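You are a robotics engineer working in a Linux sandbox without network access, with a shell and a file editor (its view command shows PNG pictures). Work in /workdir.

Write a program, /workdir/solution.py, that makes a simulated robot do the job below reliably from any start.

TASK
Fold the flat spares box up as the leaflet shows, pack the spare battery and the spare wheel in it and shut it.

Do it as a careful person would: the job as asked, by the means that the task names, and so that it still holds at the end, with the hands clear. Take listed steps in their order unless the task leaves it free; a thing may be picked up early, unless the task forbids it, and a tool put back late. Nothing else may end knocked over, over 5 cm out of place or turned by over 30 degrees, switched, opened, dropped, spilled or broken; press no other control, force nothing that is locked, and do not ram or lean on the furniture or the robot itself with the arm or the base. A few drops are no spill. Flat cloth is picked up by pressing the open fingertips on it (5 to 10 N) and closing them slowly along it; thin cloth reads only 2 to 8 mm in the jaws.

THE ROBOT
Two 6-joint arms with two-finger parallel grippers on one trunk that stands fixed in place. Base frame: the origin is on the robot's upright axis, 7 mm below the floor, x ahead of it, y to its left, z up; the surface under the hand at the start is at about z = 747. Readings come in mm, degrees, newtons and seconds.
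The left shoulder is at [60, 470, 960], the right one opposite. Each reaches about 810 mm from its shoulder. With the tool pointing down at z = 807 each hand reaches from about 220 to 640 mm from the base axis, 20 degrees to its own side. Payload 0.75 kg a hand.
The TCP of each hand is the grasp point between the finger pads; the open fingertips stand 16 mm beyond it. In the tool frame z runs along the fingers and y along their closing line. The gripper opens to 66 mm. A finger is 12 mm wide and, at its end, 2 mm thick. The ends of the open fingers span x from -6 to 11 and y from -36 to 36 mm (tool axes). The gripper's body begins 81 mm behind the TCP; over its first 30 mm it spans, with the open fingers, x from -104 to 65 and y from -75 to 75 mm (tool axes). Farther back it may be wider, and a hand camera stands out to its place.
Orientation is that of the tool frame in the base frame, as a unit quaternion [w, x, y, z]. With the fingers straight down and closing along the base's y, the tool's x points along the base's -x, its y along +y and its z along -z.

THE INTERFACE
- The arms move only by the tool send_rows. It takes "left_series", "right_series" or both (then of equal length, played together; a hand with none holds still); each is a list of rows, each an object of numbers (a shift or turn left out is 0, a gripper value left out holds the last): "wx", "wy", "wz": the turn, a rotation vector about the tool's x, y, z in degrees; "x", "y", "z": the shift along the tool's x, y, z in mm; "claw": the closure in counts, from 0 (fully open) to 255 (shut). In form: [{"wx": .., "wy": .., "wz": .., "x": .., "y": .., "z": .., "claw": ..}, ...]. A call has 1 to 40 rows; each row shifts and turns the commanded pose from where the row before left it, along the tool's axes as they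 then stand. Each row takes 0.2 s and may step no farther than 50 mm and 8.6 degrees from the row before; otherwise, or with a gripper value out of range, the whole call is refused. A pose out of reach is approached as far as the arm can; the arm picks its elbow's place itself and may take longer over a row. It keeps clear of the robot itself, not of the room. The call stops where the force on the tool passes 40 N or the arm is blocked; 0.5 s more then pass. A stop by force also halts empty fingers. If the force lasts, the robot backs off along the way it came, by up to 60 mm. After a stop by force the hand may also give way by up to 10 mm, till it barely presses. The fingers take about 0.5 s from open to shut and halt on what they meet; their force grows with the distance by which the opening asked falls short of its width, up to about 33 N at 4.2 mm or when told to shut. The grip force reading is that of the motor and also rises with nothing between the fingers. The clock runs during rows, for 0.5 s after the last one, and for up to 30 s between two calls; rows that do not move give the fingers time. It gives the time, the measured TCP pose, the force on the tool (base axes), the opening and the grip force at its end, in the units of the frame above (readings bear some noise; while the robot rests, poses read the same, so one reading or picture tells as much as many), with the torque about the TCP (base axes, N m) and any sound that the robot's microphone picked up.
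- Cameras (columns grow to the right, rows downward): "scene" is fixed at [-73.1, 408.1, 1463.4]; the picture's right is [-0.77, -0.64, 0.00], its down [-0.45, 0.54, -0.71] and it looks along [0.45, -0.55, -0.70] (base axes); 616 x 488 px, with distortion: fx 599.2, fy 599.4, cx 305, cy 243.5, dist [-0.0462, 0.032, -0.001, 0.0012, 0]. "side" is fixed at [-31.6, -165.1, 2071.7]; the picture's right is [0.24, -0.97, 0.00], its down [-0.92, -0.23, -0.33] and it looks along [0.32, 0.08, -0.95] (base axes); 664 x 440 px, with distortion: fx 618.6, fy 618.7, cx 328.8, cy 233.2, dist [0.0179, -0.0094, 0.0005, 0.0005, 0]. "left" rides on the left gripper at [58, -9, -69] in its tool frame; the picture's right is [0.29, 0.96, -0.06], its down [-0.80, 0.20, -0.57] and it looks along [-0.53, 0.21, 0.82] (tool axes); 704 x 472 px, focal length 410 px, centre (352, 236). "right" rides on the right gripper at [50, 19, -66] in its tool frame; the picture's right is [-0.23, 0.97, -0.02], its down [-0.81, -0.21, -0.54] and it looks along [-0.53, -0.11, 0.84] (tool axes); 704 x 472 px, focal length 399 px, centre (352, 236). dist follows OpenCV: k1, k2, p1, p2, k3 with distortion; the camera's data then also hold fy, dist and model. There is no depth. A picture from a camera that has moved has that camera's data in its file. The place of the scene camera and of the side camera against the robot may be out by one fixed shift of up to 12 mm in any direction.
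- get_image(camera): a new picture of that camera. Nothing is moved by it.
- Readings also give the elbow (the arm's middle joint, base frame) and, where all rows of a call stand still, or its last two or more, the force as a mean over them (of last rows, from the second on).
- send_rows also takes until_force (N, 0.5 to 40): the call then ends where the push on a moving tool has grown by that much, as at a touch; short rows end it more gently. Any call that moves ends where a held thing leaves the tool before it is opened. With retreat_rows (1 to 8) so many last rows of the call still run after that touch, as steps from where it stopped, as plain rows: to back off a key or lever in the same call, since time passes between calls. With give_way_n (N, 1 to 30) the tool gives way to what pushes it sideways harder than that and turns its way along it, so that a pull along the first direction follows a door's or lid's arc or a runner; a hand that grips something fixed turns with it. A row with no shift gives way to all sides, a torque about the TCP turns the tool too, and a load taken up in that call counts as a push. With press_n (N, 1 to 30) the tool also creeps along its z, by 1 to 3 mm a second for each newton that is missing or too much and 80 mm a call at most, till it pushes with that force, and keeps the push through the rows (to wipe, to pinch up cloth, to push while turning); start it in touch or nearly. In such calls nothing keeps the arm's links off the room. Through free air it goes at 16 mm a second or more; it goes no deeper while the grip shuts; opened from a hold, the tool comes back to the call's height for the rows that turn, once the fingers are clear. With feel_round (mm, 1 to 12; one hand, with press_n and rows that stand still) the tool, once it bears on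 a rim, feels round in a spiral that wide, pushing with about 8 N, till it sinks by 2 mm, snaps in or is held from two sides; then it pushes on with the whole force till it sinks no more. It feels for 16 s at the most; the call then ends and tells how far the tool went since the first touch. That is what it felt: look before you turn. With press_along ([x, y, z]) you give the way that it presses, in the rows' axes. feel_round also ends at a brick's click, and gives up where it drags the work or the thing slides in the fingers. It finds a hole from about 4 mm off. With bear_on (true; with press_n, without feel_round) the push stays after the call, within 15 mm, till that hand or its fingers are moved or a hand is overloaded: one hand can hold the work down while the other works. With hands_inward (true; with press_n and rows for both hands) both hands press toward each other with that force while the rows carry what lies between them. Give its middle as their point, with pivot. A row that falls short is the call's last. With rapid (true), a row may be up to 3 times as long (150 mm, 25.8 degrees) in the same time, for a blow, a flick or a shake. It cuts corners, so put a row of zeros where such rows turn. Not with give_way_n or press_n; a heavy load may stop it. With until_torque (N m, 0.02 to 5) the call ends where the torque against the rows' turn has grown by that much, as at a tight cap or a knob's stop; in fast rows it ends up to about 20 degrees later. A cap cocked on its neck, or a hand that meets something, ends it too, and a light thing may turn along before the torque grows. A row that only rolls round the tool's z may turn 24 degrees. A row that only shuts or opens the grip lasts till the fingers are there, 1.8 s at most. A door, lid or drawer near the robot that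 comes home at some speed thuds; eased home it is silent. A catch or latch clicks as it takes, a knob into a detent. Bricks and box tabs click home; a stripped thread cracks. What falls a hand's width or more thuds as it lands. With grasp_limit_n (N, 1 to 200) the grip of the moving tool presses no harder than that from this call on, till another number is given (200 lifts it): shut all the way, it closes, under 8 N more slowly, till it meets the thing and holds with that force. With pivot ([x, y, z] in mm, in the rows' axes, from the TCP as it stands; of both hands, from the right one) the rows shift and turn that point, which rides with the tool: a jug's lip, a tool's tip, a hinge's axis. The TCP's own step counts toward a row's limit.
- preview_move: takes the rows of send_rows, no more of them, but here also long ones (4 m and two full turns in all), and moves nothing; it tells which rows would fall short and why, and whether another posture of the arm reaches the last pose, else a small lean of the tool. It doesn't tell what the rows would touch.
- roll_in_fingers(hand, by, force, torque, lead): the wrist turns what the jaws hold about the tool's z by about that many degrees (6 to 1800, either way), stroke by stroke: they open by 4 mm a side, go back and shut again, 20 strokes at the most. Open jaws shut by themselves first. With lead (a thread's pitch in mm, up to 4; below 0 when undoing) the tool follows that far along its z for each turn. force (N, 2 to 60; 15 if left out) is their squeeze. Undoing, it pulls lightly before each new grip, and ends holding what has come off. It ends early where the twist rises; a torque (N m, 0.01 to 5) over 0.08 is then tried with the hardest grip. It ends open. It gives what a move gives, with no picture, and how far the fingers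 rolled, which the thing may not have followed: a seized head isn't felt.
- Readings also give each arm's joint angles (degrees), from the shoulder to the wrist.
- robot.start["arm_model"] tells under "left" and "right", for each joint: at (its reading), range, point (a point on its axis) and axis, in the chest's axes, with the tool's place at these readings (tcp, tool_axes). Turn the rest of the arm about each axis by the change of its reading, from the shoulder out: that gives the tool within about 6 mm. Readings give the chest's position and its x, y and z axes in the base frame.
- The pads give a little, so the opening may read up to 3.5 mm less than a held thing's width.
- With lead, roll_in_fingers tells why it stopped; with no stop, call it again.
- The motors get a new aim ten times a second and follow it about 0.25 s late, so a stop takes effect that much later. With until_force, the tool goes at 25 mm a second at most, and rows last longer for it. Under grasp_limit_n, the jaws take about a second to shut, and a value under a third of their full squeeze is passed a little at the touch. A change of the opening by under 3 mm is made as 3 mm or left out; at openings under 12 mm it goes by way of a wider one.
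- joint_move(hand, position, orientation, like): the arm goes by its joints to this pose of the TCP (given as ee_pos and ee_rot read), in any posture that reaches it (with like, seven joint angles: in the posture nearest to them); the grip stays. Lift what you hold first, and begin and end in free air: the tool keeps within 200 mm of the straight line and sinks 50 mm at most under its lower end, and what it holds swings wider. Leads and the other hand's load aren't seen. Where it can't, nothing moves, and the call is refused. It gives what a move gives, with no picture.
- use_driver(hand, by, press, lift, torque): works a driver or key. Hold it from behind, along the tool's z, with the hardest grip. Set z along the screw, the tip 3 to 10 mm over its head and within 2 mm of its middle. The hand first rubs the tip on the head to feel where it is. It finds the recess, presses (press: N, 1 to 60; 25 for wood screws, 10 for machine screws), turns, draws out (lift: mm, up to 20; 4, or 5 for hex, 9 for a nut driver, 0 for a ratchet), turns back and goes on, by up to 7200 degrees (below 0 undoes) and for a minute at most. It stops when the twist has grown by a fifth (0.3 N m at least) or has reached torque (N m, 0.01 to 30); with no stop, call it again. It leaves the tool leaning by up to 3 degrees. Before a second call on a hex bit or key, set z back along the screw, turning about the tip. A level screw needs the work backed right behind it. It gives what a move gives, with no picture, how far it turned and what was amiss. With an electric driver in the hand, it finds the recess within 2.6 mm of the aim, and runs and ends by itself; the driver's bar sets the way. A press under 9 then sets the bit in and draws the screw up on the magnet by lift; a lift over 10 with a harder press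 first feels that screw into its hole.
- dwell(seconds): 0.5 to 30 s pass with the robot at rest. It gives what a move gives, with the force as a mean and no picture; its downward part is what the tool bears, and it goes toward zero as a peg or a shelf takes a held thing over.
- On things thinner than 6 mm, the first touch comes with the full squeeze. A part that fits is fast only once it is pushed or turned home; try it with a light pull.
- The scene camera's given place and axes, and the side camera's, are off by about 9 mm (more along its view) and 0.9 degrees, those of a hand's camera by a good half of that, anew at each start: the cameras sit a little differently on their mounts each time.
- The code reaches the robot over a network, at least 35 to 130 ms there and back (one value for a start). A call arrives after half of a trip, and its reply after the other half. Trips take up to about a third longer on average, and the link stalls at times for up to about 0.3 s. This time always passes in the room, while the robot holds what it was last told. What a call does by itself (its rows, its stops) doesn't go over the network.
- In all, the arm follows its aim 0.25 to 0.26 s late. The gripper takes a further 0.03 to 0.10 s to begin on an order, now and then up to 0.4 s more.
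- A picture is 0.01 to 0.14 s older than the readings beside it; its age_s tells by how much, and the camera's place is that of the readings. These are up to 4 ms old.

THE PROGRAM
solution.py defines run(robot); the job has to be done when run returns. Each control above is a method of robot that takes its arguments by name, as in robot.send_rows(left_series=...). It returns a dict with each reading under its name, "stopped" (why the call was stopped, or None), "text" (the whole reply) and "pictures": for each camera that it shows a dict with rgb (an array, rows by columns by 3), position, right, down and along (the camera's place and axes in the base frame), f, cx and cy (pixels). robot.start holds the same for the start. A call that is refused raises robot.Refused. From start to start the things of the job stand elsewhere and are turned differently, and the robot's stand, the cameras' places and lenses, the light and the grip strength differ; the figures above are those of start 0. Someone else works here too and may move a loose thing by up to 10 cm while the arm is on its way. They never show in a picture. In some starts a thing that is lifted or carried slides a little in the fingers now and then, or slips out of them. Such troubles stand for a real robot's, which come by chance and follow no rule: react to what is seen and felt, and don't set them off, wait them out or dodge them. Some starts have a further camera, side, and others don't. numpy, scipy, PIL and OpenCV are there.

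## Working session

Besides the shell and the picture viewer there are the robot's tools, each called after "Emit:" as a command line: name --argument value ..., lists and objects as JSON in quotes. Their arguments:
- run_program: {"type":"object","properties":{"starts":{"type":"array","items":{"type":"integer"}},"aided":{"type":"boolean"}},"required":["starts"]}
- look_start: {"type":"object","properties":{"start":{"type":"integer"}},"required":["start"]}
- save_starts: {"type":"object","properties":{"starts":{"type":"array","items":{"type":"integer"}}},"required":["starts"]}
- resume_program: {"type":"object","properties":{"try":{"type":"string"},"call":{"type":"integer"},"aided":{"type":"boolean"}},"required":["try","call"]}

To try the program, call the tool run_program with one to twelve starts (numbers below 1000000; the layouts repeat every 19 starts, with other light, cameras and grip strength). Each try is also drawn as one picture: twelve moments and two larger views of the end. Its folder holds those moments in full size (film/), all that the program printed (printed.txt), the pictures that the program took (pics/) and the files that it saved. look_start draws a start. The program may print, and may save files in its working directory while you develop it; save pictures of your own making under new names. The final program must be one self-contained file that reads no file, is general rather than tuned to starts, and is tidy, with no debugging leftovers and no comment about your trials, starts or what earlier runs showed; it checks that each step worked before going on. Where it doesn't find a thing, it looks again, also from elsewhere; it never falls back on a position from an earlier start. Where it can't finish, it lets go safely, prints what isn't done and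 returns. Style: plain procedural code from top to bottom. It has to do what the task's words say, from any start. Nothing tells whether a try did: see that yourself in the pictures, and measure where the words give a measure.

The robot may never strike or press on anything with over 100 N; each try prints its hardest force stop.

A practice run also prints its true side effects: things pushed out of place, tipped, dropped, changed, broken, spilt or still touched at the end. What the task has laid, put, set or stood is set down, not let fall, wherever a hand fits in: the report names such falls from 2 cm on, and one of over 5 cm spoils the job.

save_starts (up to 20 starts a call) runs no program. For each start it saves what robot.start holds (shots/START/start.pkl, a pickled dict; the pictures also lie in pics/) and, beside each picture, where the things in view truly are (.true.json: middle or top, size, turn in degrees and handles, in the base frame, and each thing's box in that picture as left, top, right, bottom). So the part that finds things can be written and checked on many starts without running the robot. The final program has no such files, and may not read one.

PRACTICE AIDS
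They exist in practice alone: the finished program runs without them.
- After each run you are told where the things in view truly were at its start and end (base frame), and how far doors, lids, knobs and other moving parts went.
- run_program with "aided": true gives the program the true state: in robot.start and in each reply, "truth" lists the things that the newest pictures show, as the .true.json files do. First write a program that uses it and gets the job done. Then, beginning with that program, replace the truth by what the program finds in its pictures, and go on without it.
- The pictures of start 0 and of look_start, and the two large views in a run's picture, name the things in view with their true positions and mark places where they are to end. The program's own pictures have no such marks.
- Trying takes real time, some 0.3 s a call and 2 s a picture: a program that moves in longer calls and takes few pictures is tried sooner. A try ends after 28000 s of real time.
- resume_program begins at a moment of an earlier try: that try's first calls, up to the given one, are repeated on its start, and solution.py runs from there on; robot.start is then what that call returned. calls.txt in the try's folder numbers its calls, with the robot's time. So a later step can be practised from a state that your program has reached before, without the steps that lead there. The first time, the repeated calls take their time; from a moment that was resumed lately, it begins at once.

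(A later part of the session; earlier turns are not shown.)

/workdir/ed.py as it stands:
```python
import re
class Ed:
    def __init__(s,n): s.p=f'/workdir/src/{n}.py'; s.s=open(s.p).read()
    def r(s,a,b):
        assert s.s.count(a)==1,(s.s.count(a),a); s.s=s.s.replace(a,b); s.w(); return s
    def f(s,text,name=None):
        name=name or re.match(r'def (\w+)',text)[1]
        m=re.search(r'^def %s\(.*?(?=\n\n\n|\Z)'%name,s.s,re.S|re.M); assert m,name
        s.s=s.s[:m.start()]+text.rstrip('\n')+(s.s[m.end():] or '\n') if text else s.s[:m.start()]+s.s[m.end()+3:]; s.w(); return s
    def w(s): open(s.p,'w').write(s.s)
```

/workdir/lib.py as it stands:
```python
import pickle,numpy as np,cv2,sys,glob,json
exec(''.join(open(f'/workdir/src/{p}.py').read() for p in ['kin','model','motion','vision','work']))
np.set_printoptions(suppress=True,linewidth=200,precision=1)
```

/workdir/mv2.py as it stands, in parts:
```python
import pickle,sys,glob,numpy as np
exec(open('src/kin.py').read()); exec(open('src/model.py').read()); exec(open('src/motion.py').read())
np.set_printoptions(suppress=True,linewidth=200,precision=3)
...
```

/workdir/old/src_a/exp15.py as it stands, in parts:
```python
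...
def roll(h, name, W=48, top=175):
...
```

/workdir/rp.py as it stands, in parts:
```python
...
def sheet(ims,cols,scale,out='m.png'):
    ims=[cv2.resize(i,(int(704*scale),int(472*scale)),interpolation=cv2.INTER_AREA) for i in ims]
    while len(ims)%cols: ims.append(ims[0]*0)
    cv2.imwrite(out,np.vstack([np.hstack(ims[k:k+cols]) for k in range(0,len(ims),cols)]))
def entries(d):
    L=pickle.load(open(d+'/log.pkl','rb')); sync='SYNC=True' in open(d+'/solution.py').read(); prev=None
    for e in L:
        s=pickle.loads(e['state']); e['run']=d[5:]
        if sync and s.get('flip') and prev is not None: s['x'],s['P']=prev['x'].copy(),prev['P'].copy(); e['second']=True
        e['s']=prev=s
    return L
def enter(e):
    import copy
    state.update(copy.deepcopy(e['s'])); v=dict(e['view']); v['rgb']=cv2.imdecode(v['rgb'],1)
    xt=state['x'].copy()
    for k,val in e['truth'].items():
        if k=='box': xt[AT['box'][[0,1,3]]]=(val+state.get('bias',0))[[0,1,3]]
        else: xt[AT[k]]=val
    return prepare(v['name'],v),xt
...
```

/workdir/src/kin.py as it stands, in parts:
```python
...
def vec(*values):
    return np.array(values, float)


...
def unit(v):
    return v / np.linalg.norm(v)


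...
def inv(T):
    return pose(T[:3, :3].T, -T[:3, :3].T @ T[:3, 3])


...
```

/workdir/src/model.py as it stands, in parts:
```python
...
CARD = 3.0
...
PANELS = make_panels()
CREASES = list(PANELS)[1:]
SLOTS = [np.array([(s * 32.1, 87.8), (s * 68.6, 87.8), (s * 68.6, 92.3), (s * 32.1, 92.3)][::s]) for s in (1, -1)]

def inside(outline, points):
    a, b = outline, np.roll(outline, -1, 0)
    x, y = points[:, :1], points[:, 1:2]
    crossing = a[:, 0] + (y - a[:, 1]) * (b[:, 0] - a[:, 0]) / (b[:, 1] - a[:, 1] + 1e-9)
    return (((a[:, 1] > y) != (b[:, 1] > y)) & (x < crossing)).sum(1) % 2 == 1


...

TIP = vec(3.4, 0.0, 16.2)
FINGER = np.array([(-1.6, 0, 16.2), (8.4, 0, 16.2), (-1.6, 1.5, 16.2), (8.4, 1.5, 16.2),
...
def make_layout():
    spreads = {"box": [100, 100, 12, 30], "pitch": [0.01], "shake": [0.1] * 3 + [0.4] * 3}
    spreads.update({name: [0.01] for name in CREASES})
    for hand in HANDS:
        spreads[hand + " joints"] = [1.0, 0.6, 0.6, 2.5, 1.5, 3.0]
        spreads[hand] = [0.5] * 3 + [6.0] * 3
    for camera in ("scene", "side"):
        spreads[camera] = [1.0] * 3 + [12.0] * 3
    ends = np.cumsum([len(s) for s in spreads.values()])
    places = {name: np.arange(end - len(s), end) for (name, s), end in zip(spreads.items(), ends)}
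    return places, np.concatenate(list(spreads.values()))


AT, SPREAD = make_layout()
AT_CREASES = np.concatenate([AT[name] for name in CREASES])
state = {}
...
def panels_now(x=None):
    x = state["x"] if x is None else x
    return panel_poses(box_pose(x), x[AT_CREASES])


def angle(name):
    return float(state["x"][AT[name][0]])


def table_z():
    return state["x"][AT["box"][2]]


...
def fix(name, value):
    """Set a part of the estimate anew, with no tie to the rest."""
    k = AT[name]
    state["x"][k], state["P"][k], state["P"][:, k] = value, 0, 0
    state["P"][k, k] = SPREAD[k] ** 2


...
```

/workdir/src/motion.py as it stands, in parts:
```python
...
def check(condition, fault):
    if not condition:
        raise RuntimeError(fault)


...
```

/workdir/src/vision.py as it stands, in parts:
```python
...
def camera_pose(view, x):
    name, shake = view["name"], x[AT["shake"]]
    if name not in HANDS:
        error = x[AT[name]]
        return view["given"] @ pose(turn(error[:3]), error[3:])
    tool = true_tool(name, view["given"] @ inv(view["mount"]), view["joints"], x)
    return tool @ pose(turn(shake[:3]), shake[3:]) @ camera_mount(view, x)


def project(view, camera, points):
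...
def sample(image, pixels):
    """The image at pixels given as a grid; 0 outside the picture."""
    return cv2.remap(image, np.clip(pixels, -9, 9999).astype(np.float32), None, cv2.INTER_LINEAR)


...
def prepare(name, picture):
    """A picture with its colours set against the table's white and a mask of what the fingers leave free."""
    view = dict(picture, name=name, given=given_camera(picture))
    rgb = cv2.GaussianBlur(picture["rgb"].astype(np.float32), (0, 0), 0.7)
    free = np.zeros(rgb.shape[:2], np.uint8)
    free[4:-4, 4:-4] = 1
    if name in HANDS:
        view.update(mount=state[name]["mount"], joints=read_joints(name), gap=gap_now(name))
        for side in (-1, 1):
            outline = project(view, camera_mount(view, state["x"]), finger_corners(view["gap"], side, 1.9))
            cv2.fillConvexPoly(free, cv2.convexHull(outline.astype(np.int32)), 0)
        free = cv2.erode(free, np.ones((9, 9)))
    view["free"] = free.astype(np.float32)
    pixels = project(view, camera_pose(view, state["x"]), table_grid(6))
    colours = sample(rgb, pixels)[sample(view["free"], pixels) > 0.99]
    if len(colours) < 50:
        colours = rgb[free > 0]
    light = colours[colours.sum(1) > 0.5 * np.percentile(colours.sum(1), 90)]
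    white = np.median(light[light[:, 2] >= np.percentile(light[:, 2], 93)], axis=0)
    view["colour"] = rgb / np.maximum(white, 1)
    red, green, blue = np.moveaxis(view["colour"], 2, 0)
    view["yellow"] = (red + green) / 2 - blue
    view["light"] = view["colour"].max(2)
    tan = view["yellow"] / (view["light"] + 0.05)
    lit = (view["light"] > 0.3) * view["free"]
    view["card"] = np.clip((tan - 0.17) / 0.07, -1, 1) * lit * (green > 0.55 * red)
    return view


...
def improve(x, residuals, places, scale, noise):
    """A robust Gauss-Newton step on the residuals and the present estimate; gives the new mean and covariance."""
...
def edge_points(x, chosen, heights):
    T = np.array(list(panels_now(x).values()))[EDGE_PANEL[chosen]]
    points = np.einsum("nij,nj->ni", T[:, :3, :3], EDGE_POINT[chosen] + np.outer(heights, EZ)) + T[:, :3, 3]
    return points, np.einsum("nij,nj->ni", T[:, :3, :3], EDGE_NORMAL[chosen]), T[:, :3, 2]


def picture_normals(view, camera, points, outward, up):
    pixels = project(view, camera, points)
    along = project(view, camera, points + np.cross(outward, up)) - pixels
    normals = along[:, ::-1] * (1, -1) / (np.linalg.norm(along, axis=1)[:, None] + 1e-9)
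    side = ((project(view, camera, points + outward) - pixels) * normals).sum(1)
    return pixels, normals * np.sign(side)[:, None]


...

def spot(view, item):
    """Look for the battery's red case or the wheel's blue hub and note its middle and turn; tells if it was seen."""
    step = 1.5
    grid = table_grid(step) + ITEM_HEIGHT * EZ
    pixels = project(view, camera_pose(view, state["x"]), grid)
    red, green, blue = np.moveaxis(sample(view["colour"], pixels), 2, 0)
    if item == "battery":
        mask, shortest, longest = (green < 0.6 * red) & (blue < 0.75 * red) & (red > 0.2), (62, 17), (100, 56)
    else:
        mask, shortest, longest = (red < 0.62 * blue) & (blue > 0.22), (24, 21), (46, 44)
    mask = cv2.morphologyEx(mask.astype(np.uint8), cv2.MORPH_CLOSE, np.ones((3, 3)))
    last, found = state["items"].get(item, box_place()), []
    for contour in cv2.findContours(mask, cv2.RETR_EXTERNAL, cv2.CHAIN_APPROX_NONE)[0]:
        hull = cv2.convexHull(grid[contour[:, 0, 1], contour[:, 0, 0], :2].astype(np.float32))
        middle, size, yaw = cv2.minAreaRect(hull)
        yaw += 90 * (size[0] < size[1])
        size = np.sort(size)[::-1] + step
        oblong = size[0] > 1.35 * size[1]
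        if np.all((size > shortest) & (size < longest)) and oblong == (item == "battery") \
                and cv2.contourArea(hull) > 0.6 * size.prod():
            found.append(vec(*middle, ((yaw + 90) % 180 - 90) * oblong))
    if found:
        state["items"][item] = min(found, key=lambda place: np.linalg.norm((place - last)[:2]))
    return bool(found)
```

View /workdir/m.png

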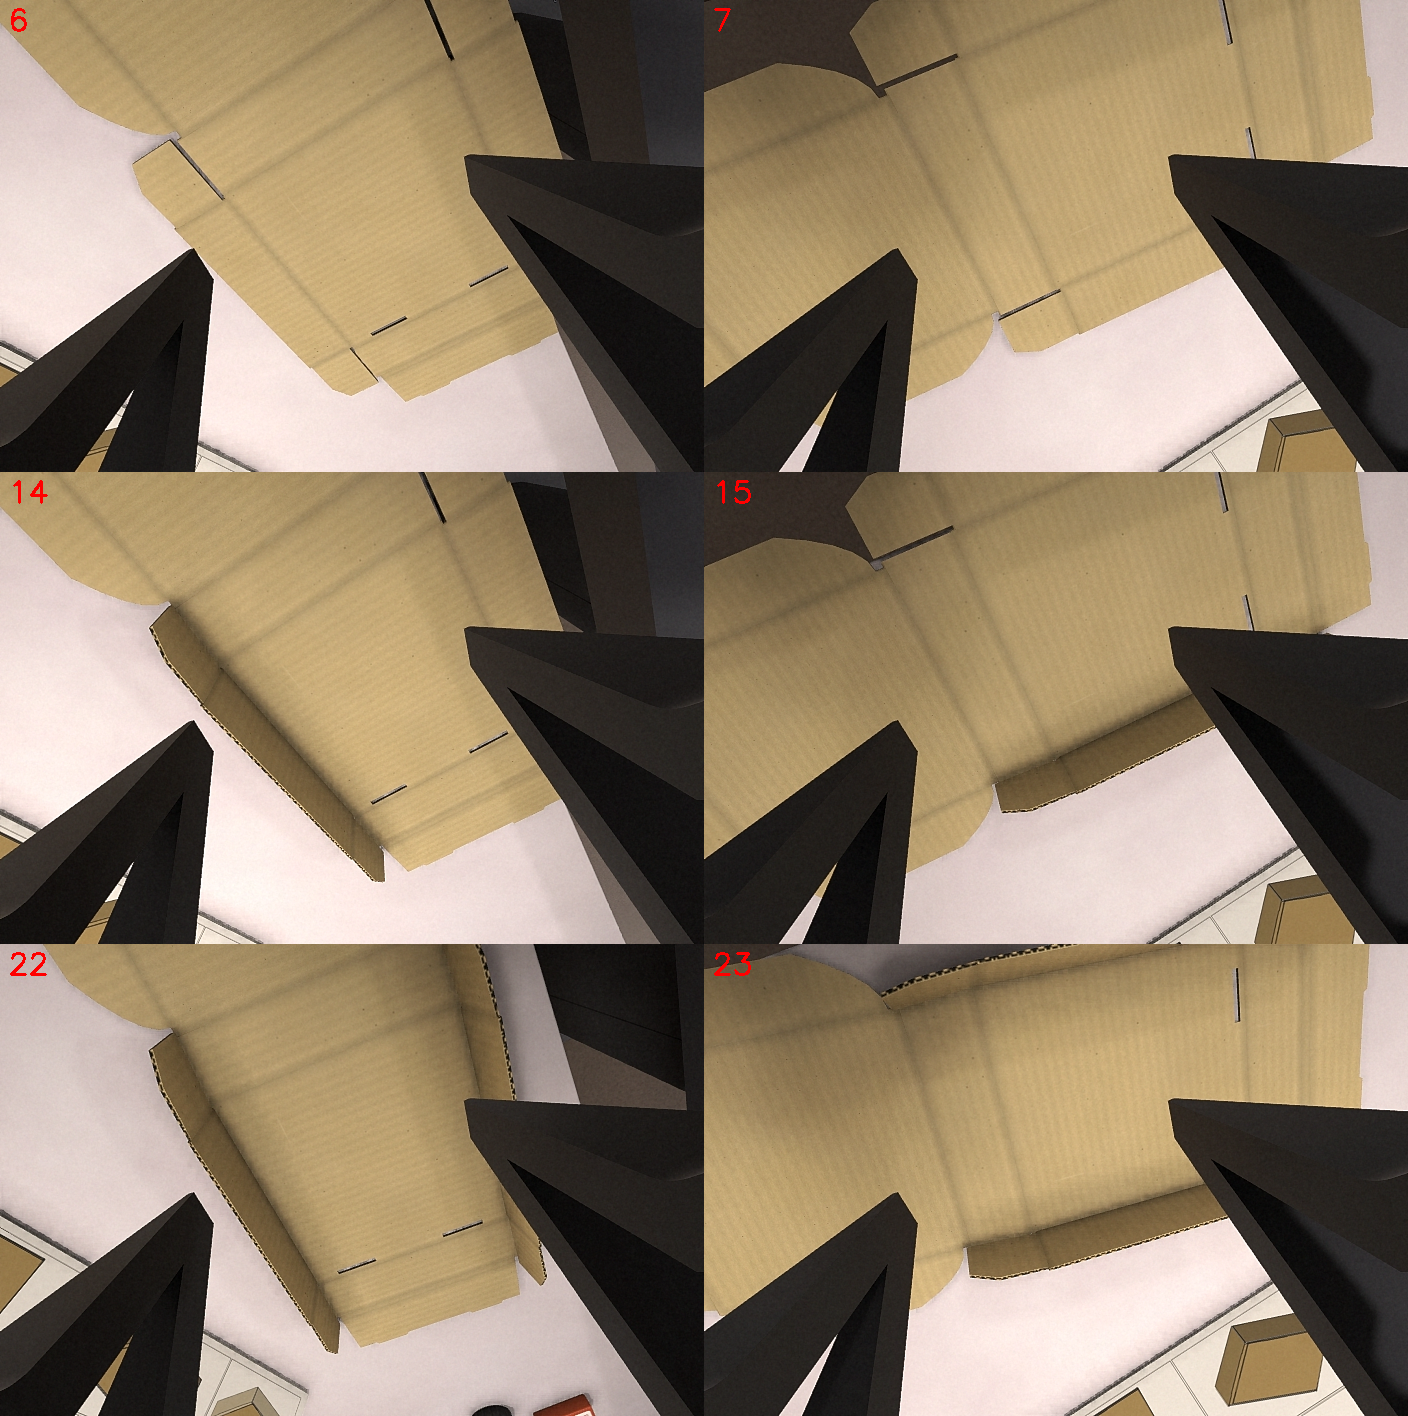

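```bash
cd /workdir && cp -r src old/src_063 && cat > t.py <<'E'
from ed import *
m=Ed('model')
s=open('src/model.py').read()
a=s.index('def inside('); b=s.index('TIP = vec')
s=s[:a]+'''def make_panel_map():
    numbers = np.full((1200, 600), -1, np.int32)
    for number, (_, _, _, outline) in enumerate(PANELS.values()):
        cv2.fillPoly(numbers, [np.round(2 * outline + MAP_ORIGIN).astype(np.int32)], number)
    return numbers


MAP_ORIGIN = vec(300, 760)
PANEL_MAP = make_panel_map()


def panel_at(points):
    """The number of the panel at places in the flat blank, or -1 beside it."""
    cells = np.clip(2 * points[..., :2] + MAP_ORIGIN + 0.5, 0, (599, 1199)).astype(int)
    return PANEL_MAP[cells[..., 1], cells[..., 0]]


def make_edge_points():
    """Points along all outlines: panel number, place, outward normal, and crease number (-1 where the card is cut)."""
    rows = []
    for number, outline in [*enumerate(p[3] for p in PANELS.values()), (0, SLOTS[0]), (0, SLOTS[1])]:
        for a, b in zip(outline, np.roll(outline, -1, 0)):
            count = int(np.linalg.norm(b - a) / 4)
            along = unit(b - a)
            rows += [(number, *(a + (b - a) * (k + 0.5) / count), 0, -along[1], along[0], 0) for k in range(count)]
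    rows = np.array(rows)
    own, other = rows[:, 0].astype(int), panel_at(rows[:, 1:4] + 0.9 * rows[:, 4:7])
    return own, rows[:, 1:4], rows[:, 4:7], np.where((other < 0) | (other == own), -1, np.maximum(own, other) - 1)


EDGE_PANEL, EDGE_POINT, EDGE_NORMAL, EDGE_CREASE = make_edge_points()
EDGE_CUT = EDGE_CREASE < 0
CORNERS = np.array([[(x, y, z, 1) for x, y in np.resize(p[3], (12, 2)) for z in (0, CARD)] for p in PANELS.values()])

'''+s[b:]
s=s.replace('"shake": [0.1] * 3 + [0.4] * 3}','"shake": ([0.1] * 3 + [0.4] * 3) * 2}')
open('src/model.py','w').write(s)
v=Ed('vision')
v.r('name, shake = view["name"], x[AT["shake"]]','name, shake = view["name"], x[AT["shake"]].reshape(2, 6)[view["number"]]')
v.r('name=name, given=','name=name, number=0, given=')
v.r('''def spot(view''','''def mark_cut_edges(view):
    """Mark the thin dark bands that the card's cut faces make, and mask large dark things such as the other hand."""
    light = cv2.erode(view["light"], np.ones((3, 3)))
    around = cv2.morphologyEx(light, cv2.MORPH_CLOSE, cv2.getStructuringElement(cv2.MORPH_ELLIPSE, (11, 11)))
    view["band"] = cv2.GaussianBlur(1 - (light + 0.05) / (around + 0.05), (0, 0), 1.6)
    dark = (around < 0.3) & (cv2.blur(view["yellow"], (5, 5)) < 0.05)
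    view["clear"] = cv2.erode(view["free"] * ~dark, np.ones((7, 7)))


def coverage(view, corners):
    """How many more pixels of card than of table the panels cover."""
    card = view["card"][::2, ::2]
    mask = np.zeros(card.shape, np.uint8)
    for outline in np.clip(8 * project(view, view["camera"], corners), -20000, 20000).astype(np.int32):
        cv2.fillConvexPoly(mask, cv2.convexHull(outline), 1, shift=4)
    return 4 * card[mask > 0].sum()


def shown_edges(view, x):
    """The outline points in sight: their numbers, their height in the card, and whether they show a cut face."""
    eye = view["camera"][:3, 3]
    points, outward, up = edge_points(x, slice(None), CARD / 2)
    sight = (eye - points) / np.linalg.norm(eye - points, axis=1)[:, None]
    banded, inner_face = EDGE_CUT & ((sight * outward).sum(1) > 0.45), (sight * up).sum(1) > 0
    shown = EDGE_CUT | ((x[AT_CREASES][EDGE_CREASE] > 25) & ~inner_face)
    shown &= sample(view["clear"], project(view, view["camera"], points)[None])[0] > 0.99
    chosen = np.flatnonzero(shown)
    back = np.linalg.inv(np.array(list(panels_now(x).values())))
    local = np.vstack([eye, points[chosen]]) @ back[:, :3, :3].transpose(0, 2, 1) + back[:, None, :3, 3]
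    rays, local = local[:, :1] - local[:, 1:], local[:, 1:]
    part = (CARD / 2 - local[..., 2]) / (rays[..., 2] + 1e-9)
    hidden = (part > 0.012) & (panel_at(local + rays * part[..., None]) == np.arange(len(back))[:, None])
    chosen = chosen[~hidden.any(0)]
    return chosen, np.where(banded, CARD / 2, CARD * inner_face)[chosen], banded[chosen]


def match_edges(view, x, reach):
    """Seek the outline points in sight along their normals: numbers, heights, pixels found, normals and strengths."""
    chosen, heights, banded = shown_edges(view, x)
    check(len(chosen) > 0, "the box is out of sight")
    pixels, normals = picture_normals(view, view["camera"], *edge_points(x, chosen, heights))
    offsets = np.arange(-reach - 1, reach + 1.1, 0.5)
    lines = pixels[:, None] + normals[:, None] * offsets[:, None]
    colour = np.log(sample(view["colour"], lines) + 0.1)
    response = np.where(banded[:, None], sample(view["band"], lines)[:, 2:-2], np.abs(colour[:, 4:] - colour[:, :-4]).max(2))
    best = response.argmax(1)
    strength = response.max(1) * (best > 0) * (best < response.shape[1] - 1) / np.where(banded, 0.3, 0.2)
    return chosen, heights, pixels + normals * offsets[best + 2, None], normals, np.minimum(strength, 1)


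def search(views, x, places, rounds, with_edges):
    """Try changes of all sizes to some parts of the estimate, keeping each that fits the pictures better."""
    spread = np.sqrt(np.diag(state["P"]))[places]
    random = np.random.default_rng(0)

    def score(y):
        corners = (CORNERS @ np.array(list(panels_now(y).values())).transpose(0, 2, 1))[..., :3]
        total = sum(coverage(view, corners) for view in views) / 40 + 3 * min(0, corners[..., 2].min() - table_z() + 2)
        if with_edges:
            total += sum((match_edges(view, y, 2.5)[-1] - 0.3).sum() for view in views)
        return total - np.sum(((y - state["x"])[places] / spread) ** 2)

    best = score(x)
    for _ in range(rounds * len(places)):
        picked = random.integers(len(places), size=random.integers(1, 4))
        y = x.copy()
        y[places[picked]] += spread[picked] * random.normal(size=len(picked)) * 3 * 0.02 ** random.random()
        value = score(y)
        if value > best:
            x, best = y, value
    return x


def snap_to_edges(views, x, places, panels):
    """Fit the outlines of some panels closely; gives the estimate, its covariance and the share of points met."""
    for reach in (6, 4, 2.5):
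        matches = [match_edges(view, x, reach) for view in views]
        good = [(strength > 0.35) & np.isin(EDGE_PANEL[chosen], panels) for chosen, *_, strength in matches]

        def residuals(y):
            return np.concatenate([((project(view, camera_pose(view, y), edge_points(y, chosen, heights)[0]) - found) * normals).sum(1)[use]
                                   for view, (chosen, heights, found, normals, _), use in zip(views, matches, good)])

        x, P = improve(x, residuals, places, reach / 3, 2.0)
        for view in views:
            view["camera"] = camera_pose(view, x)
    return x, P, np.sum(np.abs(residuals(x)) < 1.2) / sum(map(len, good))


def fit_box(views):
    """Fit the box and its creases to two pictures; tells whether they bear the result out."""
    x, spread = state["x"].copy(), np.sqrt(np.diag(state["P"]))
    for number, view in enumerate(views):
        view.update(number=number, camera=camera_pose(view, x))
        mark_cut_edges(view)
    loose = AT_CREASES[spread[AT_CREASES] > 3]
    sure = {"floor": True}
    for name in CREASES:
        sure[name] = sure[PANELS[name][0]] and AT[name][0] not in loose
    places = np.r_[AT["box"][[0, 1, 3]], AT["pitch"], AT_CREASES]
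    x = search(views, x, places[spread[places] > 1.4], 150, False)
    places = np.r_[places, AT["shake"]]
    x, _, _ = snap_to_edges(views, x, places, np.flatnonzero(list(sure.values())))
    x = search(views, x, loose, 80, True)
    x, P, share = snap_to_edges(views, x, places, np.arange(len(PANELS)))
    state["share"] = share
    if share > 0.0:
        state.update(x=x, P=P)
        fix("shake", 0)
    return share > 0.4


def spot(view''')
E
python3 t.py
cat >> rp.py <<'E'
def upgrade(s):
    if len(s['x'])<len(SPREAD):
        k=AT['shake'][6]; s['x']=np.insert(s['x'],[k]*6,0); s['P']=np.insert(np.insert(s['P'],[k]*6,0,0),[k]*6,0,1); i=AT['shake']; s['P'][i,i]=SPREAD[i]**2
def freeze():
    keep=np.r_[AT['box'][[0,1,3]],AT['pitch'],AT_CREASES,AT['shake']]; d=np.full(len(SPREAD),1e-6); d[keep]=np.diag(state['P'])[keep]; state['P']=np.diag(d)
def pairs(d):
    L=entries(d); out=[]
    for i,e in enumerate(L):
        upgrade(e['s'])
        if e.get('second'): out.append((i-1,L[i-1],e))
    return out
def enter2(p):
    v1,_=enter(p[1]); v2,xt=enter(p[2]); freeze(); return [v1,v2],xt
def short(n): return ''.join(w[0] for w in n.split()) if ' ' in n else n
E
cat > ev.py <<'E'
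exec(open('rp.py').read())
import time
cv2.setNumThreads(1)
for d in sys.argv[1:]:
  print(d)
  for p in pairs('runs/'+d)[:46]:
    views,xt=enter2(p); t=time.time(); x0=state['x'].copy()
    loose=[c for c in CREASES if state['P'][AT[c][0], AT[c][0]] > 4]
    ok=fit_box(views); x=state['x']
    print(p[0],views[0]['name'][0],'%.2f %.0fs'%(state['share'],time.time()-t),(x-xt)[[0,1,3,4]],*['%s=%.0f(%.0f)'%(short(c),angle(c),xt[AT[c][0]]) for c in CREASES if c in loose or abs(angle(c)-xt[AT[c][0]])>3])
E
export OMP_NUM_THREADS=1 OPENBLAS_NUM_THREADS=1; python3 ev.py 063_start2 | tr -s ' '
```

```text
063_start2
0 r 0.86 0s [-0.3 0.3 0.2 0. ]
2 r 0.85 0s [-0. 1.2 0.2 0.2]
4 r 0.85 0s [-0.7 1.2 0.2 0.1]
6 r 0.86 1s [-0.2 1.2 0.1 0.2] fbe=1(1)
8 r 0.89 1s [-0.4 1.2 0. 0.1] fbe=23(24)
10 r 0.86 1s [-0.7 1.2 0.2 0.2] fs=28(28) fbe=18(21)
12 r 0.65 1s [-0.5 1.5 0.1 0.1] fs=81(82) fbe=21(5)
14 r 0.72 0s [-0.4 1.4 0.1 0.2]
16 r 0.79 0s [-0.4 0.2 0.2 0. ]
18 r 0.79 1s [-0. 0.5 0.3 0.1] nbe=18(17)
20 r 0.79 1s [-0.1 0.4 0.2 0. ] ns=28(28) nbe=16(17)
22 r 0.68 1s [-0. 0.6 0.1 -0.1] ns=80(81) nbe=17(5)
24 r 0.75 0s [-0.1 0.8 0.1 0. ]
26 r 0.74 0s [0.5 1.5 0.3 0. ]
28 r 0.77 2s [0.6 1.4 0.3 0. ] ns=89(90) nfe=-15(-23) nbe=-23(-22)
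30 r 0.77 0s [0.7 1.3 0.3 0.1]
32 r 0.88 2s [1. 1.7 0.2 0.1] fs=92(92) ffe=-30(-31) fbe=-32(-31)
34 l 0.87 0s [2.2 1.6 0.2 0. ]
36 l 0.79 1s [1.8 1.3 0.2 0.1] nfe=83(84)
38 l 0.82 0s [2. 1.5 0.2 0.1]
40 l 0.73 1s [1.8 1.8 0.3 0.2] ffe=90(90)
42 l 0.76 0s [1.6 1.7 0.3 0.2]
44 l 0.71 1s [1.9 1.7 0.2 0.2] front=13(13)
46 l 0.55 2s [2.5 1.8 0.2 0. ] front=91(90) rim=68(79) inner=90(100) nfe=84(90)
48 l 0.66 0s [ 2.4 1.5 -0.1 -0.2] rim=80(92) inner=101(87)
50 l 0.70 0s [ 2.5 0.9 -0. 0. ]
52 r 0.70 0s [0.8 1.8 0.2 0. ]
54 r 0.67 1s [1. 1.4 0. 0. ] fbe=90(90)
56 r 0.67 0s [0.4 1. 0.2 0. ]
58 r 0.69 1s [0.7 0.5 0.2 0. ] nbe=90(89)
60 r 0.60 1s [1.5 0.6 0.3 0.2] lid=-1(-1)
62 r 0.54 1s [ 1.6 0.7 0.1 -0.1] fw=84(80)
64 r 0.56 1s [1.4 0.4 0.1 0.2] lid=-2(-2) fw=84(80)
66 r 0.56 2s [1.7 0.5 0.3 0. ] nw=85(85) fw=84(80)
68 r 0.56 1s [1.6 0.2 0.2 0. ] fw=84(80)
70 r 0.56 2s [ 1.7 0.8 0.2 -0.2] lid=-3(-2) flap=72(73) fw=84(80)
72 l 0.60 2s [3.3 1. 0.1 0. ] back=39(39) lid=1(0) fw=85(80)
74 l 0.65 1s [3.1 0.2 0.2 0.2] lid=-0(-0) fw=84(80)
76 l 0.65 1s [3.4 0.2 0.2 0. ] lid=-0(-0) fw=83(80)
78 l 0.65 1s [3.2 0.2 0.2 0.2] lid=-0(-0) fw=83(80)
80 l 0.65 1s [3.2 0.2 0.2 0.2] lid=-0(-0) fw=84(80)
82 l 0.64 1s [3.3 0.1 0.2 0.3] lid=-0(-0) fw=84(80)
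84 l 0.64 1s [3.3 0.3 0.2 0.2] lid=0(-0) fw=84(80)
86 l 0.62 1s [2.9 0.9 0.2 0.1] lid=-1(-0) fw=85(80)
88 l 0.62 2s [3.9 0.6 0. 0. ] back=27(90) lid=48(20) flap=88(73) fw=82(81)
90 l 0.65 1s [3.2 1.2 0.1 0.1] back=45(45)
```

```bash
cd /workdir && cat > sh.py <<'E'
exec(open('rp.py').read())
ims=[]
for a in sys.argv[1:]:
    d,i=a.split(':'); p=[p for p in pairs('runs/'+d) if p[0]==int(i)][0]
    views,xt=enter2(p); fit_box(views)
    print(a,state['share'],*['%s=%.0f(%.0f)'%(short(c),angle(c),xt[AT[c][0]]) for c in CREASES])
    for v in views:
        im=v['rgb'][:,:,::-1].copy()
        ch,h,found,n,s=match_edges(v,state['x'],2.5); px=project(v,v['camera'],edge_points(state['x'],ch,h)[0])
        for q,ss,hh in zip(px,s,h): cv2.circle(im,tuple(np.round(q).astype(int).tolist()),1,(0,0,255) if ss<0.35 else (255,255,0) if hh==1.5 else (0,255,0),-1)
        ims.append(im)
sheet(ims,2,1.0)
E
export OMP_NUM_THREADS=1 OPENBLAS_NUM_THREADS=1; python3 sh.py 063_start2:62 063_start2:46 063_start2:88;  python3 ev.py 059_start0 059_start10 060_start10 061_start10 062_start10 063_start13| tr -s ' ' | tr '\n' ';'
```

```text
063_start2:62 0.5409836065573771 front=90(90) rim=92(92) inner=88(88) back=-3(-3) lid=-2(-2) flap=-0(0) ns=90(90) nfe=90(90) nbe=89(89) nw=-0(0) fs=91(91) ffe=90(90) fbe=90(90) fw=84(80)
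063_start2:46 0.5540308747855918 front=91(90) rim=68(79) inner=90(100) back=-0(-0) lid=0(0) flap=0(0) ns=90(90) nfe=84(90) nbe=-22(-22) nw=0(0) fs=92(92) ffe=90(90) fbe=-31(-31) fw=0(0)
063_start2:88 0.6159754224270353 front=89(89) rim=91(90) inner=88(90) back=27(90) lid=48(20) flap=88(73) ns=89(90) nfe=90(90) nbe=90(92) nw=85(85) fs=91(90) ffe=90(90) fbe=90(90) fw=82(81)
059_start0;0 r 0.77 0s [ 0.2 -0.3 0. 0. ];2 r 0.88 0s [ 0.1 -0.2 0. 0.2];4 r 0.90 1s [ 0.4 0.2 -0.1 0.2] fbe=22(23);6 r 0.87 1s [-0.1 0.2 -0.3 0.1] fs=28(28) fbe=16(18);8 r 0.75 1s [ 0.2 0.4 -0.2 0.1] fs=81(82) fbe=18(4);10 r 0.80 0s [ 0.2 0.1 -0.1 0.2];12 r 0.77 0s [-0.2 -0.5 -0.3 0. ];14 r 0.77 1s [ 0.2 -0.7 0.1 0.2] nbe=11(11);16 r 0.81 1s [ 0.1 -0.9 -0. 0.1] nbe=29(29);18 r 0.79 1s [ 0.4 -0.9 -0.1 0.1] ns=29(28) nbe=28(28);20 r 0.69 1s [ 0.2 -1.6 0.1 -0. ] ns=67(68) nbe=28(16);22 r 0.73 0s [ 0. -0.8 -0.1 0. ];24 r 0.64 1s [ 0.1 -0.9 -0. -0.1] ns=81(82) nbe=16(5);26 r 0.72 0s [ 0.1 -0.6 -0. 0.1];28 r 0.82 0s [-0. 0.4 -0.1 0. ];30 r 0.83 2s [ 0.3 -0.1 -0. 0. ] ns=90(90) nfe=-15(-23) nbe=-16(-17);32 r 0.83 0s [ 0.4 -0.2 0.1 0. ];34 r 0.90 2s [-0.3 0.1 -0.1 0.1] fs=89(90) ffe=-21(-21) fbe=-17(-17);36 l 0.82 0s [ 0.9 0. -0.1 0.1];38 l 0.69 1s [ 1.2 0.1 -0.2 0. ] ns=90(86) nfe=85(87);40 l 0.81 0s [ 1. 0.3 -0.2 0.1];42 l 0.77 1s [ 0.7 0.3 -0.1 0.1] ffe=86(87);44 l 0.76 0s [ 0.8 0.4 -0.1 0.2];46 l 0.68 1s [ 1.3 0.5 -0.2 0.2] front=13(13);48 l 0.62 2s [ 0.9 0.2 -0.2 0.1] front=89(90) rim=64(70) inner=95(108) nfe=86(90);50 l 0.63 0s [ 1.1 0. -0.1 0.2];52 l 0.64 0s [ 1. 0.2 -0.2 0.2];54 l 0.23 0s [-0.6 21.9 -0. 0. ] front=90(52) rim=70(55) inner=107(62);56 l 0.47 2s [ 0.7 -0. 0.1 0.1] front=103(51) rim=142(21) inner=123(66);58 l 0.47 2s [0.3 1.9 0.1 0.2] front=100(48) rim=121(20) inner=144(66);60 l 0.46 2s [ 0.6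 1.1 -0.1 0.2] front=103(49) rim=143(20) inner=119(66);62 l 0.50 2s [0.4 1.3 0.3 0.2] front=101(51) rim=144(20) inner=132(54);64 l 0.51 2s [0.4 0.3 0.1 0.2] front=114(52) rim=202(31) inner=45(66);66 l 0.43 2s [ 1.3 -0.3 -0.2 0. ] front=98(51) rim=101(22) inner=167(66);68 l 0.45 2s [0.4 0.4 0. 0. ] front=102(51) rim=132(19) inner=131(66);059_start10;0 r 0.89 0s [-0.6 -0.8 -0. -0. ];2 r 0.91 0s [-0. -1. -0.1 0.1];4 r 0.87 1s [ 0.2 -0.3 -0.1 0.1] fbe=23(24);6 r 0.89 1s [ 0.1 -0.5 -0.1 -0. ] fs=28(28) fbe=22(22);8 r 0.68 1s [ 0.1 -0.2 -0.2 -0. ] fs=79(79) fbe=22(10);10 r 0.74 0s [-0.2 -0.3 -0.3 0. ];12 r 0.86 0s [ 0. -1.5 -0.2 0. ];14 r 0.84 1s [ 0.2 -1.2 -0. 0.1] nbe=13(11);16 r 0.80 1s [ 0.6 -1.2 -0.1 0.1] nbe=29(30);18 r 0.79 1s [ 0.9 -1.5 -0.3 0.1] ns=28(28) nbe=28(28);20 r 0.85 0s [ 0.6 -1.4 -0.1 0. ];22 r 0.66 1s [ 0.2 -1. -0.3 -0.1] ns=81(82) nbe=28(7);24 r 0.78 0s [ 0.3 -1. -0.2 0.1];26 r 0.82 0s [ 1.6 -0.6 -0.2 0. ];28 r 0.79 2s [ 2.3 -1. -0.2 0.2] ns=89(90) nfe=-20(-21) nbe=-12(-13);30 r 0.78 0s [ 2.2 -0.4 -0.2 0.1];32 r 0.87 2s [ 2.3 -0.4 -0.1 0.1] fs=92(93) ffe=-33(-34) fbe=-34(-34);34 l 0.93 0s [ 0.5 -0.9 0.1 0. ];36 l 0.85 1s [ 1.4 -0.5 -0.1 0. ] ns=89(85) nfe=87(86);38 l 0.90 0s [ 1.4 0. -0.1 0. ];40 l 0.83 1s [ 1.2 -0.1 0.1 0.2] ffe=87(86);42 l 0.84 0s [ 1.4 -0.2 0.1 0.1];44 l 0.76 1s [ 1.4 0.2 -0.1 0.1] front=14(13) ns=85(90);46 l 0.72 2s [0.8 0.2 0.1 0.2] front=52(51) rim=34(56) inner=61(35);48 l 0.39 2s [ 0.4 -0.9 0.1 -0. ] front=114(50) rim=183(44) inner=58(52);50 l 0.55 2s [ 0.8 -0.6 0. 0. ] front=111(52) rim=182(45) inner=79(64);52 l 0.54 2s [ 1.4 -1.2 -0.1 0. ] front=107(52) rim=162(33) inner=101(64);54 l 0.55 2s [ 1.8 -3.1 0.2 -0.2] front=105(52) rim=178(30) inner=90(51);56 l 0.45 2s [ 1.2 -3.5 0.1 -0. ] front=91(52) rim=116(31) inner=155(64);58 l 0.44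 2s [ 1. -0.7 0. 0.1] front=96(48) rim=107(30) inner=162(64);60 l 0.40 2s [ 1.2 -1.9 0.2 0. ] front=102(52) rim=130(30) inner=133(64);62 l 0.38 2s [ 0.7 -1. 0.2 -0. ] front=101(52) rim=99(29) inner=162(64);64 l 0.45 2s [ 1. -3.2 0. -0.2] front=92(48) rim=112(29) inner=163(64);66 l 0.45 2s [ 1.6 -2.4 0.3 -0.1] front=102(47) rim=157(28) inner=103(64);060_start10;0 l 0.84 0s [ 1.4 -0.2 0.1 0.1];2 l 0.78 1s [1.5 0.1 0. 0.2] front=14(13) ns=85(90);4 l 0.57 2s [ 1.6 -0.7 0.2 0.1] front=90(90) rim=46(76) inner=115(103) nfe=86(90) ffe=86(90);6 l 0.68 0s [ 1. -0.8 -0.2 0.1] rim=76(90) inner=103(90);8 l 0.73 0s [ 1.3 0.4 -0. -0.2];10 r 0.63 0s [1.2 0.7 0. 0. ];12 r 0.66 1s [ 1.3 -0.2 -0. 0. ] nbe=81(82);14 r 0.68 0s [ 2. -0.3 -0.1 0. ];16 r 0.63 1s [ 0.9 -0.6 0.1 0. ] fbe=85(86);18 r 0.59 1s [ 0.6 -0.1 -0.2 -0.4] lid=-2(-1);20 r 0.53 1s [ 0.9 -0.7 -0.3 -0.3] fw=83(80);22 r 0.57 1s [-0.1 -0.4 -0.1 -0.3] lid=-2(-1) fw=83(80);24 r 0.56 2s [ 1.3 -0.6 -0.2 -0.4] nw=85(85) fw=83(80);26 r 0.55 1s [ 1. -0.8 -0. -0.3] fw=83(80);28 r 0.53 2s [ 1. -0.1 -0.2 -0.5] flap=72(73) fw=83(80);30 l 0.64 2s [ 1.2 -0.8 0.1 0. ] back=32(4) lid=1(0) fw=94(80);32 l 0.60 1s [ 1.6 -0.2 0.2 0.2] lid=32(31) fw=84(80);34 l 0.67 2s [ 1.7 -0.6 0.1 0. ] back=47(7) lid=3(0) fw=99(84);36 l 0.61 1s [ 1.8 -0.1 -0.1 0. ] lid=47(47);38 l 0.66 1s [ 1.3 -0.6 -0.1 0. ] back=34(4) lid=0(0);40 l 0.62 1s [ 1.7 -0. 0. 0.1] lid=45(45);42 l 0.62 1s [ 1.1 -1.6 0. 0. ] back=32(4) lid=3(0);44 l 0.63 1s [ 1.6 -0. 0. 0. ] lid=46(46);46 l 0.71 1s [ 1.5 -0.5 -0. 0. ] back=32(5) lid=4(0);48 l 0.61 1s [ 1.7 -0.1 -0.1 0.1] lid=45(45);50 l 0.65 1s [ 1.5 -0.5 0. 0. ] back=34(4) lid=2(0);52 l 0.60 1s [ 1.5 0.2 -0.1 0.1] lid=46(46);061_start10;0 l 0.74 0s [ 1.3 0.6 0. -0.2];2 r 0.66 0s [ 2.7 -0.1 0.1 0. ];4 r 0.66 1s [ 2.4 -1. -0.1 0. ] nbe=91(90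);6 r 0.68 0s [ 2.8 -0.6 -0.1 0. ];8 r 0.64 1s [ 3. -0.5 -0.2 0. ] fbe=73(75);10 l 0.66 1s [ 1.7 -0.6 0.2 0. ] fbe=73(74);12 r 0.62 0s [ 2.7 -0.4 -0. 0. ];14 l 0.70 1s [ 1.6 -1. 0.2 0. ] fbe=74(75);16 r 0.63 0s [ 2.6 -0.5 -0.1 0. ];18 l 0.67 1s [ 2.1 -0.5 -0.1 0. ] fbe=73(76);20 r 0.63 0s [ 2.8 -0.6 -0.1 0. ];22 l 0.69 1s [ 1.7 -0.5 -0.2 0. ] fbe=75(76);24 r 0.63 0s [ 2.7 -0.5 -0.2 0. ];26 l 0.70 1s [ 2. -0.9 0.1 0. ] fbe=75(76);28 r 0.64 0s [ 3. -0.3 -0.1 0. ];062_start10;0 l 0.73 0s [ 1.1 0.5 -0.1 -0.2];2 r 0.64 0s [ 2. -0.2 -0.2 0. ];4 r 0.63 1s [ 1.8 -0.4 -0.3 0. ] fbe=89(90);6 r 0.62 0s [ 1.8 -0.5 -0. 0. ];8 r 0.62 1s [ 1.6 -0.8 -0.1 0. ] nbe=92(90);10 r 0.62 1s [ 0.5 -0.5 -0. -0.1] lid=-1(-1);12 r 0.54 1s [ 0.8 -0.3 -0.2 -0.4] fw=83(84);14 r 0.58 1s [ 1. -0.2 -0.1 -0.4] lid=-2(-1);16 r 0.58 1s [ 1.7 -0.4 -0.3 -0.4] nw=85(85);18 r 0.59 0s [ 0.6 0.2 -0.2 -0.5];20 r 0.56 1s [ 1.2 0. -0.4 -0.5] flap=71(72);22 l 0.64 1s [ 1.7 -0.5 -0. 0. ] back=42(40) lid=2(4);24 l 0.72 0s [ 1.3 -0.5 0.1 0.5];26 l 0.69 0s [ 1.1 -0.8 -0. 0.5];28 l 0.73 0s [ 1.2 -1. -0.1 0.5];30 l 0.72 0s [ 1.4 -0.7 -0. 0.6];32 l 0.72 0s [ 1.4 -1.1 0. 0.5];34 l 0.61 0s [ 2.1 -0.3 0.1 0.1];36 l 0.55 2s [ 0.7 -9.9 0.3 0. ] back=101(89) lid=78(92) flap=77(88) nw=84(88) fw=84(88);063_start13;0 r 0.86 0s [ 0. -0. -0. 0.];2 r 0.86 0s [-0.7 -0.1 0.1 0. ];4 r 0.86 0s [-0.7 -0.2 -0. 0.1];6 r 0.88 0s [-0.6 -0.6 0. 0.1];8 r 0.86 0s [-0.6 -0.3 0.1 0.1];10 r 0.88 0s [-0.5 -0.5 0.1 0.1];12 r 0.90 0s [-0.9 -1.1 -0.1 0.1];14 r 0.90 0s [-0.9 -0.8 -0.2 0.1];16 r 0.88 0s [-0.9 -0.9 0.1 0.1];18 r 0.89 0s [-0.7 -0.7 0.1 0.1];20 r 0.87 0s [-0.3 -0.7 0. 0.1];22 r 0.89 0s [-1. -1.2 0. 0.1];24 r 0.91 0s [-0.9 -1. 0.1 0.1];26 r 0.91 0s [-0.5 -0.7 -0. 0.1];
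```

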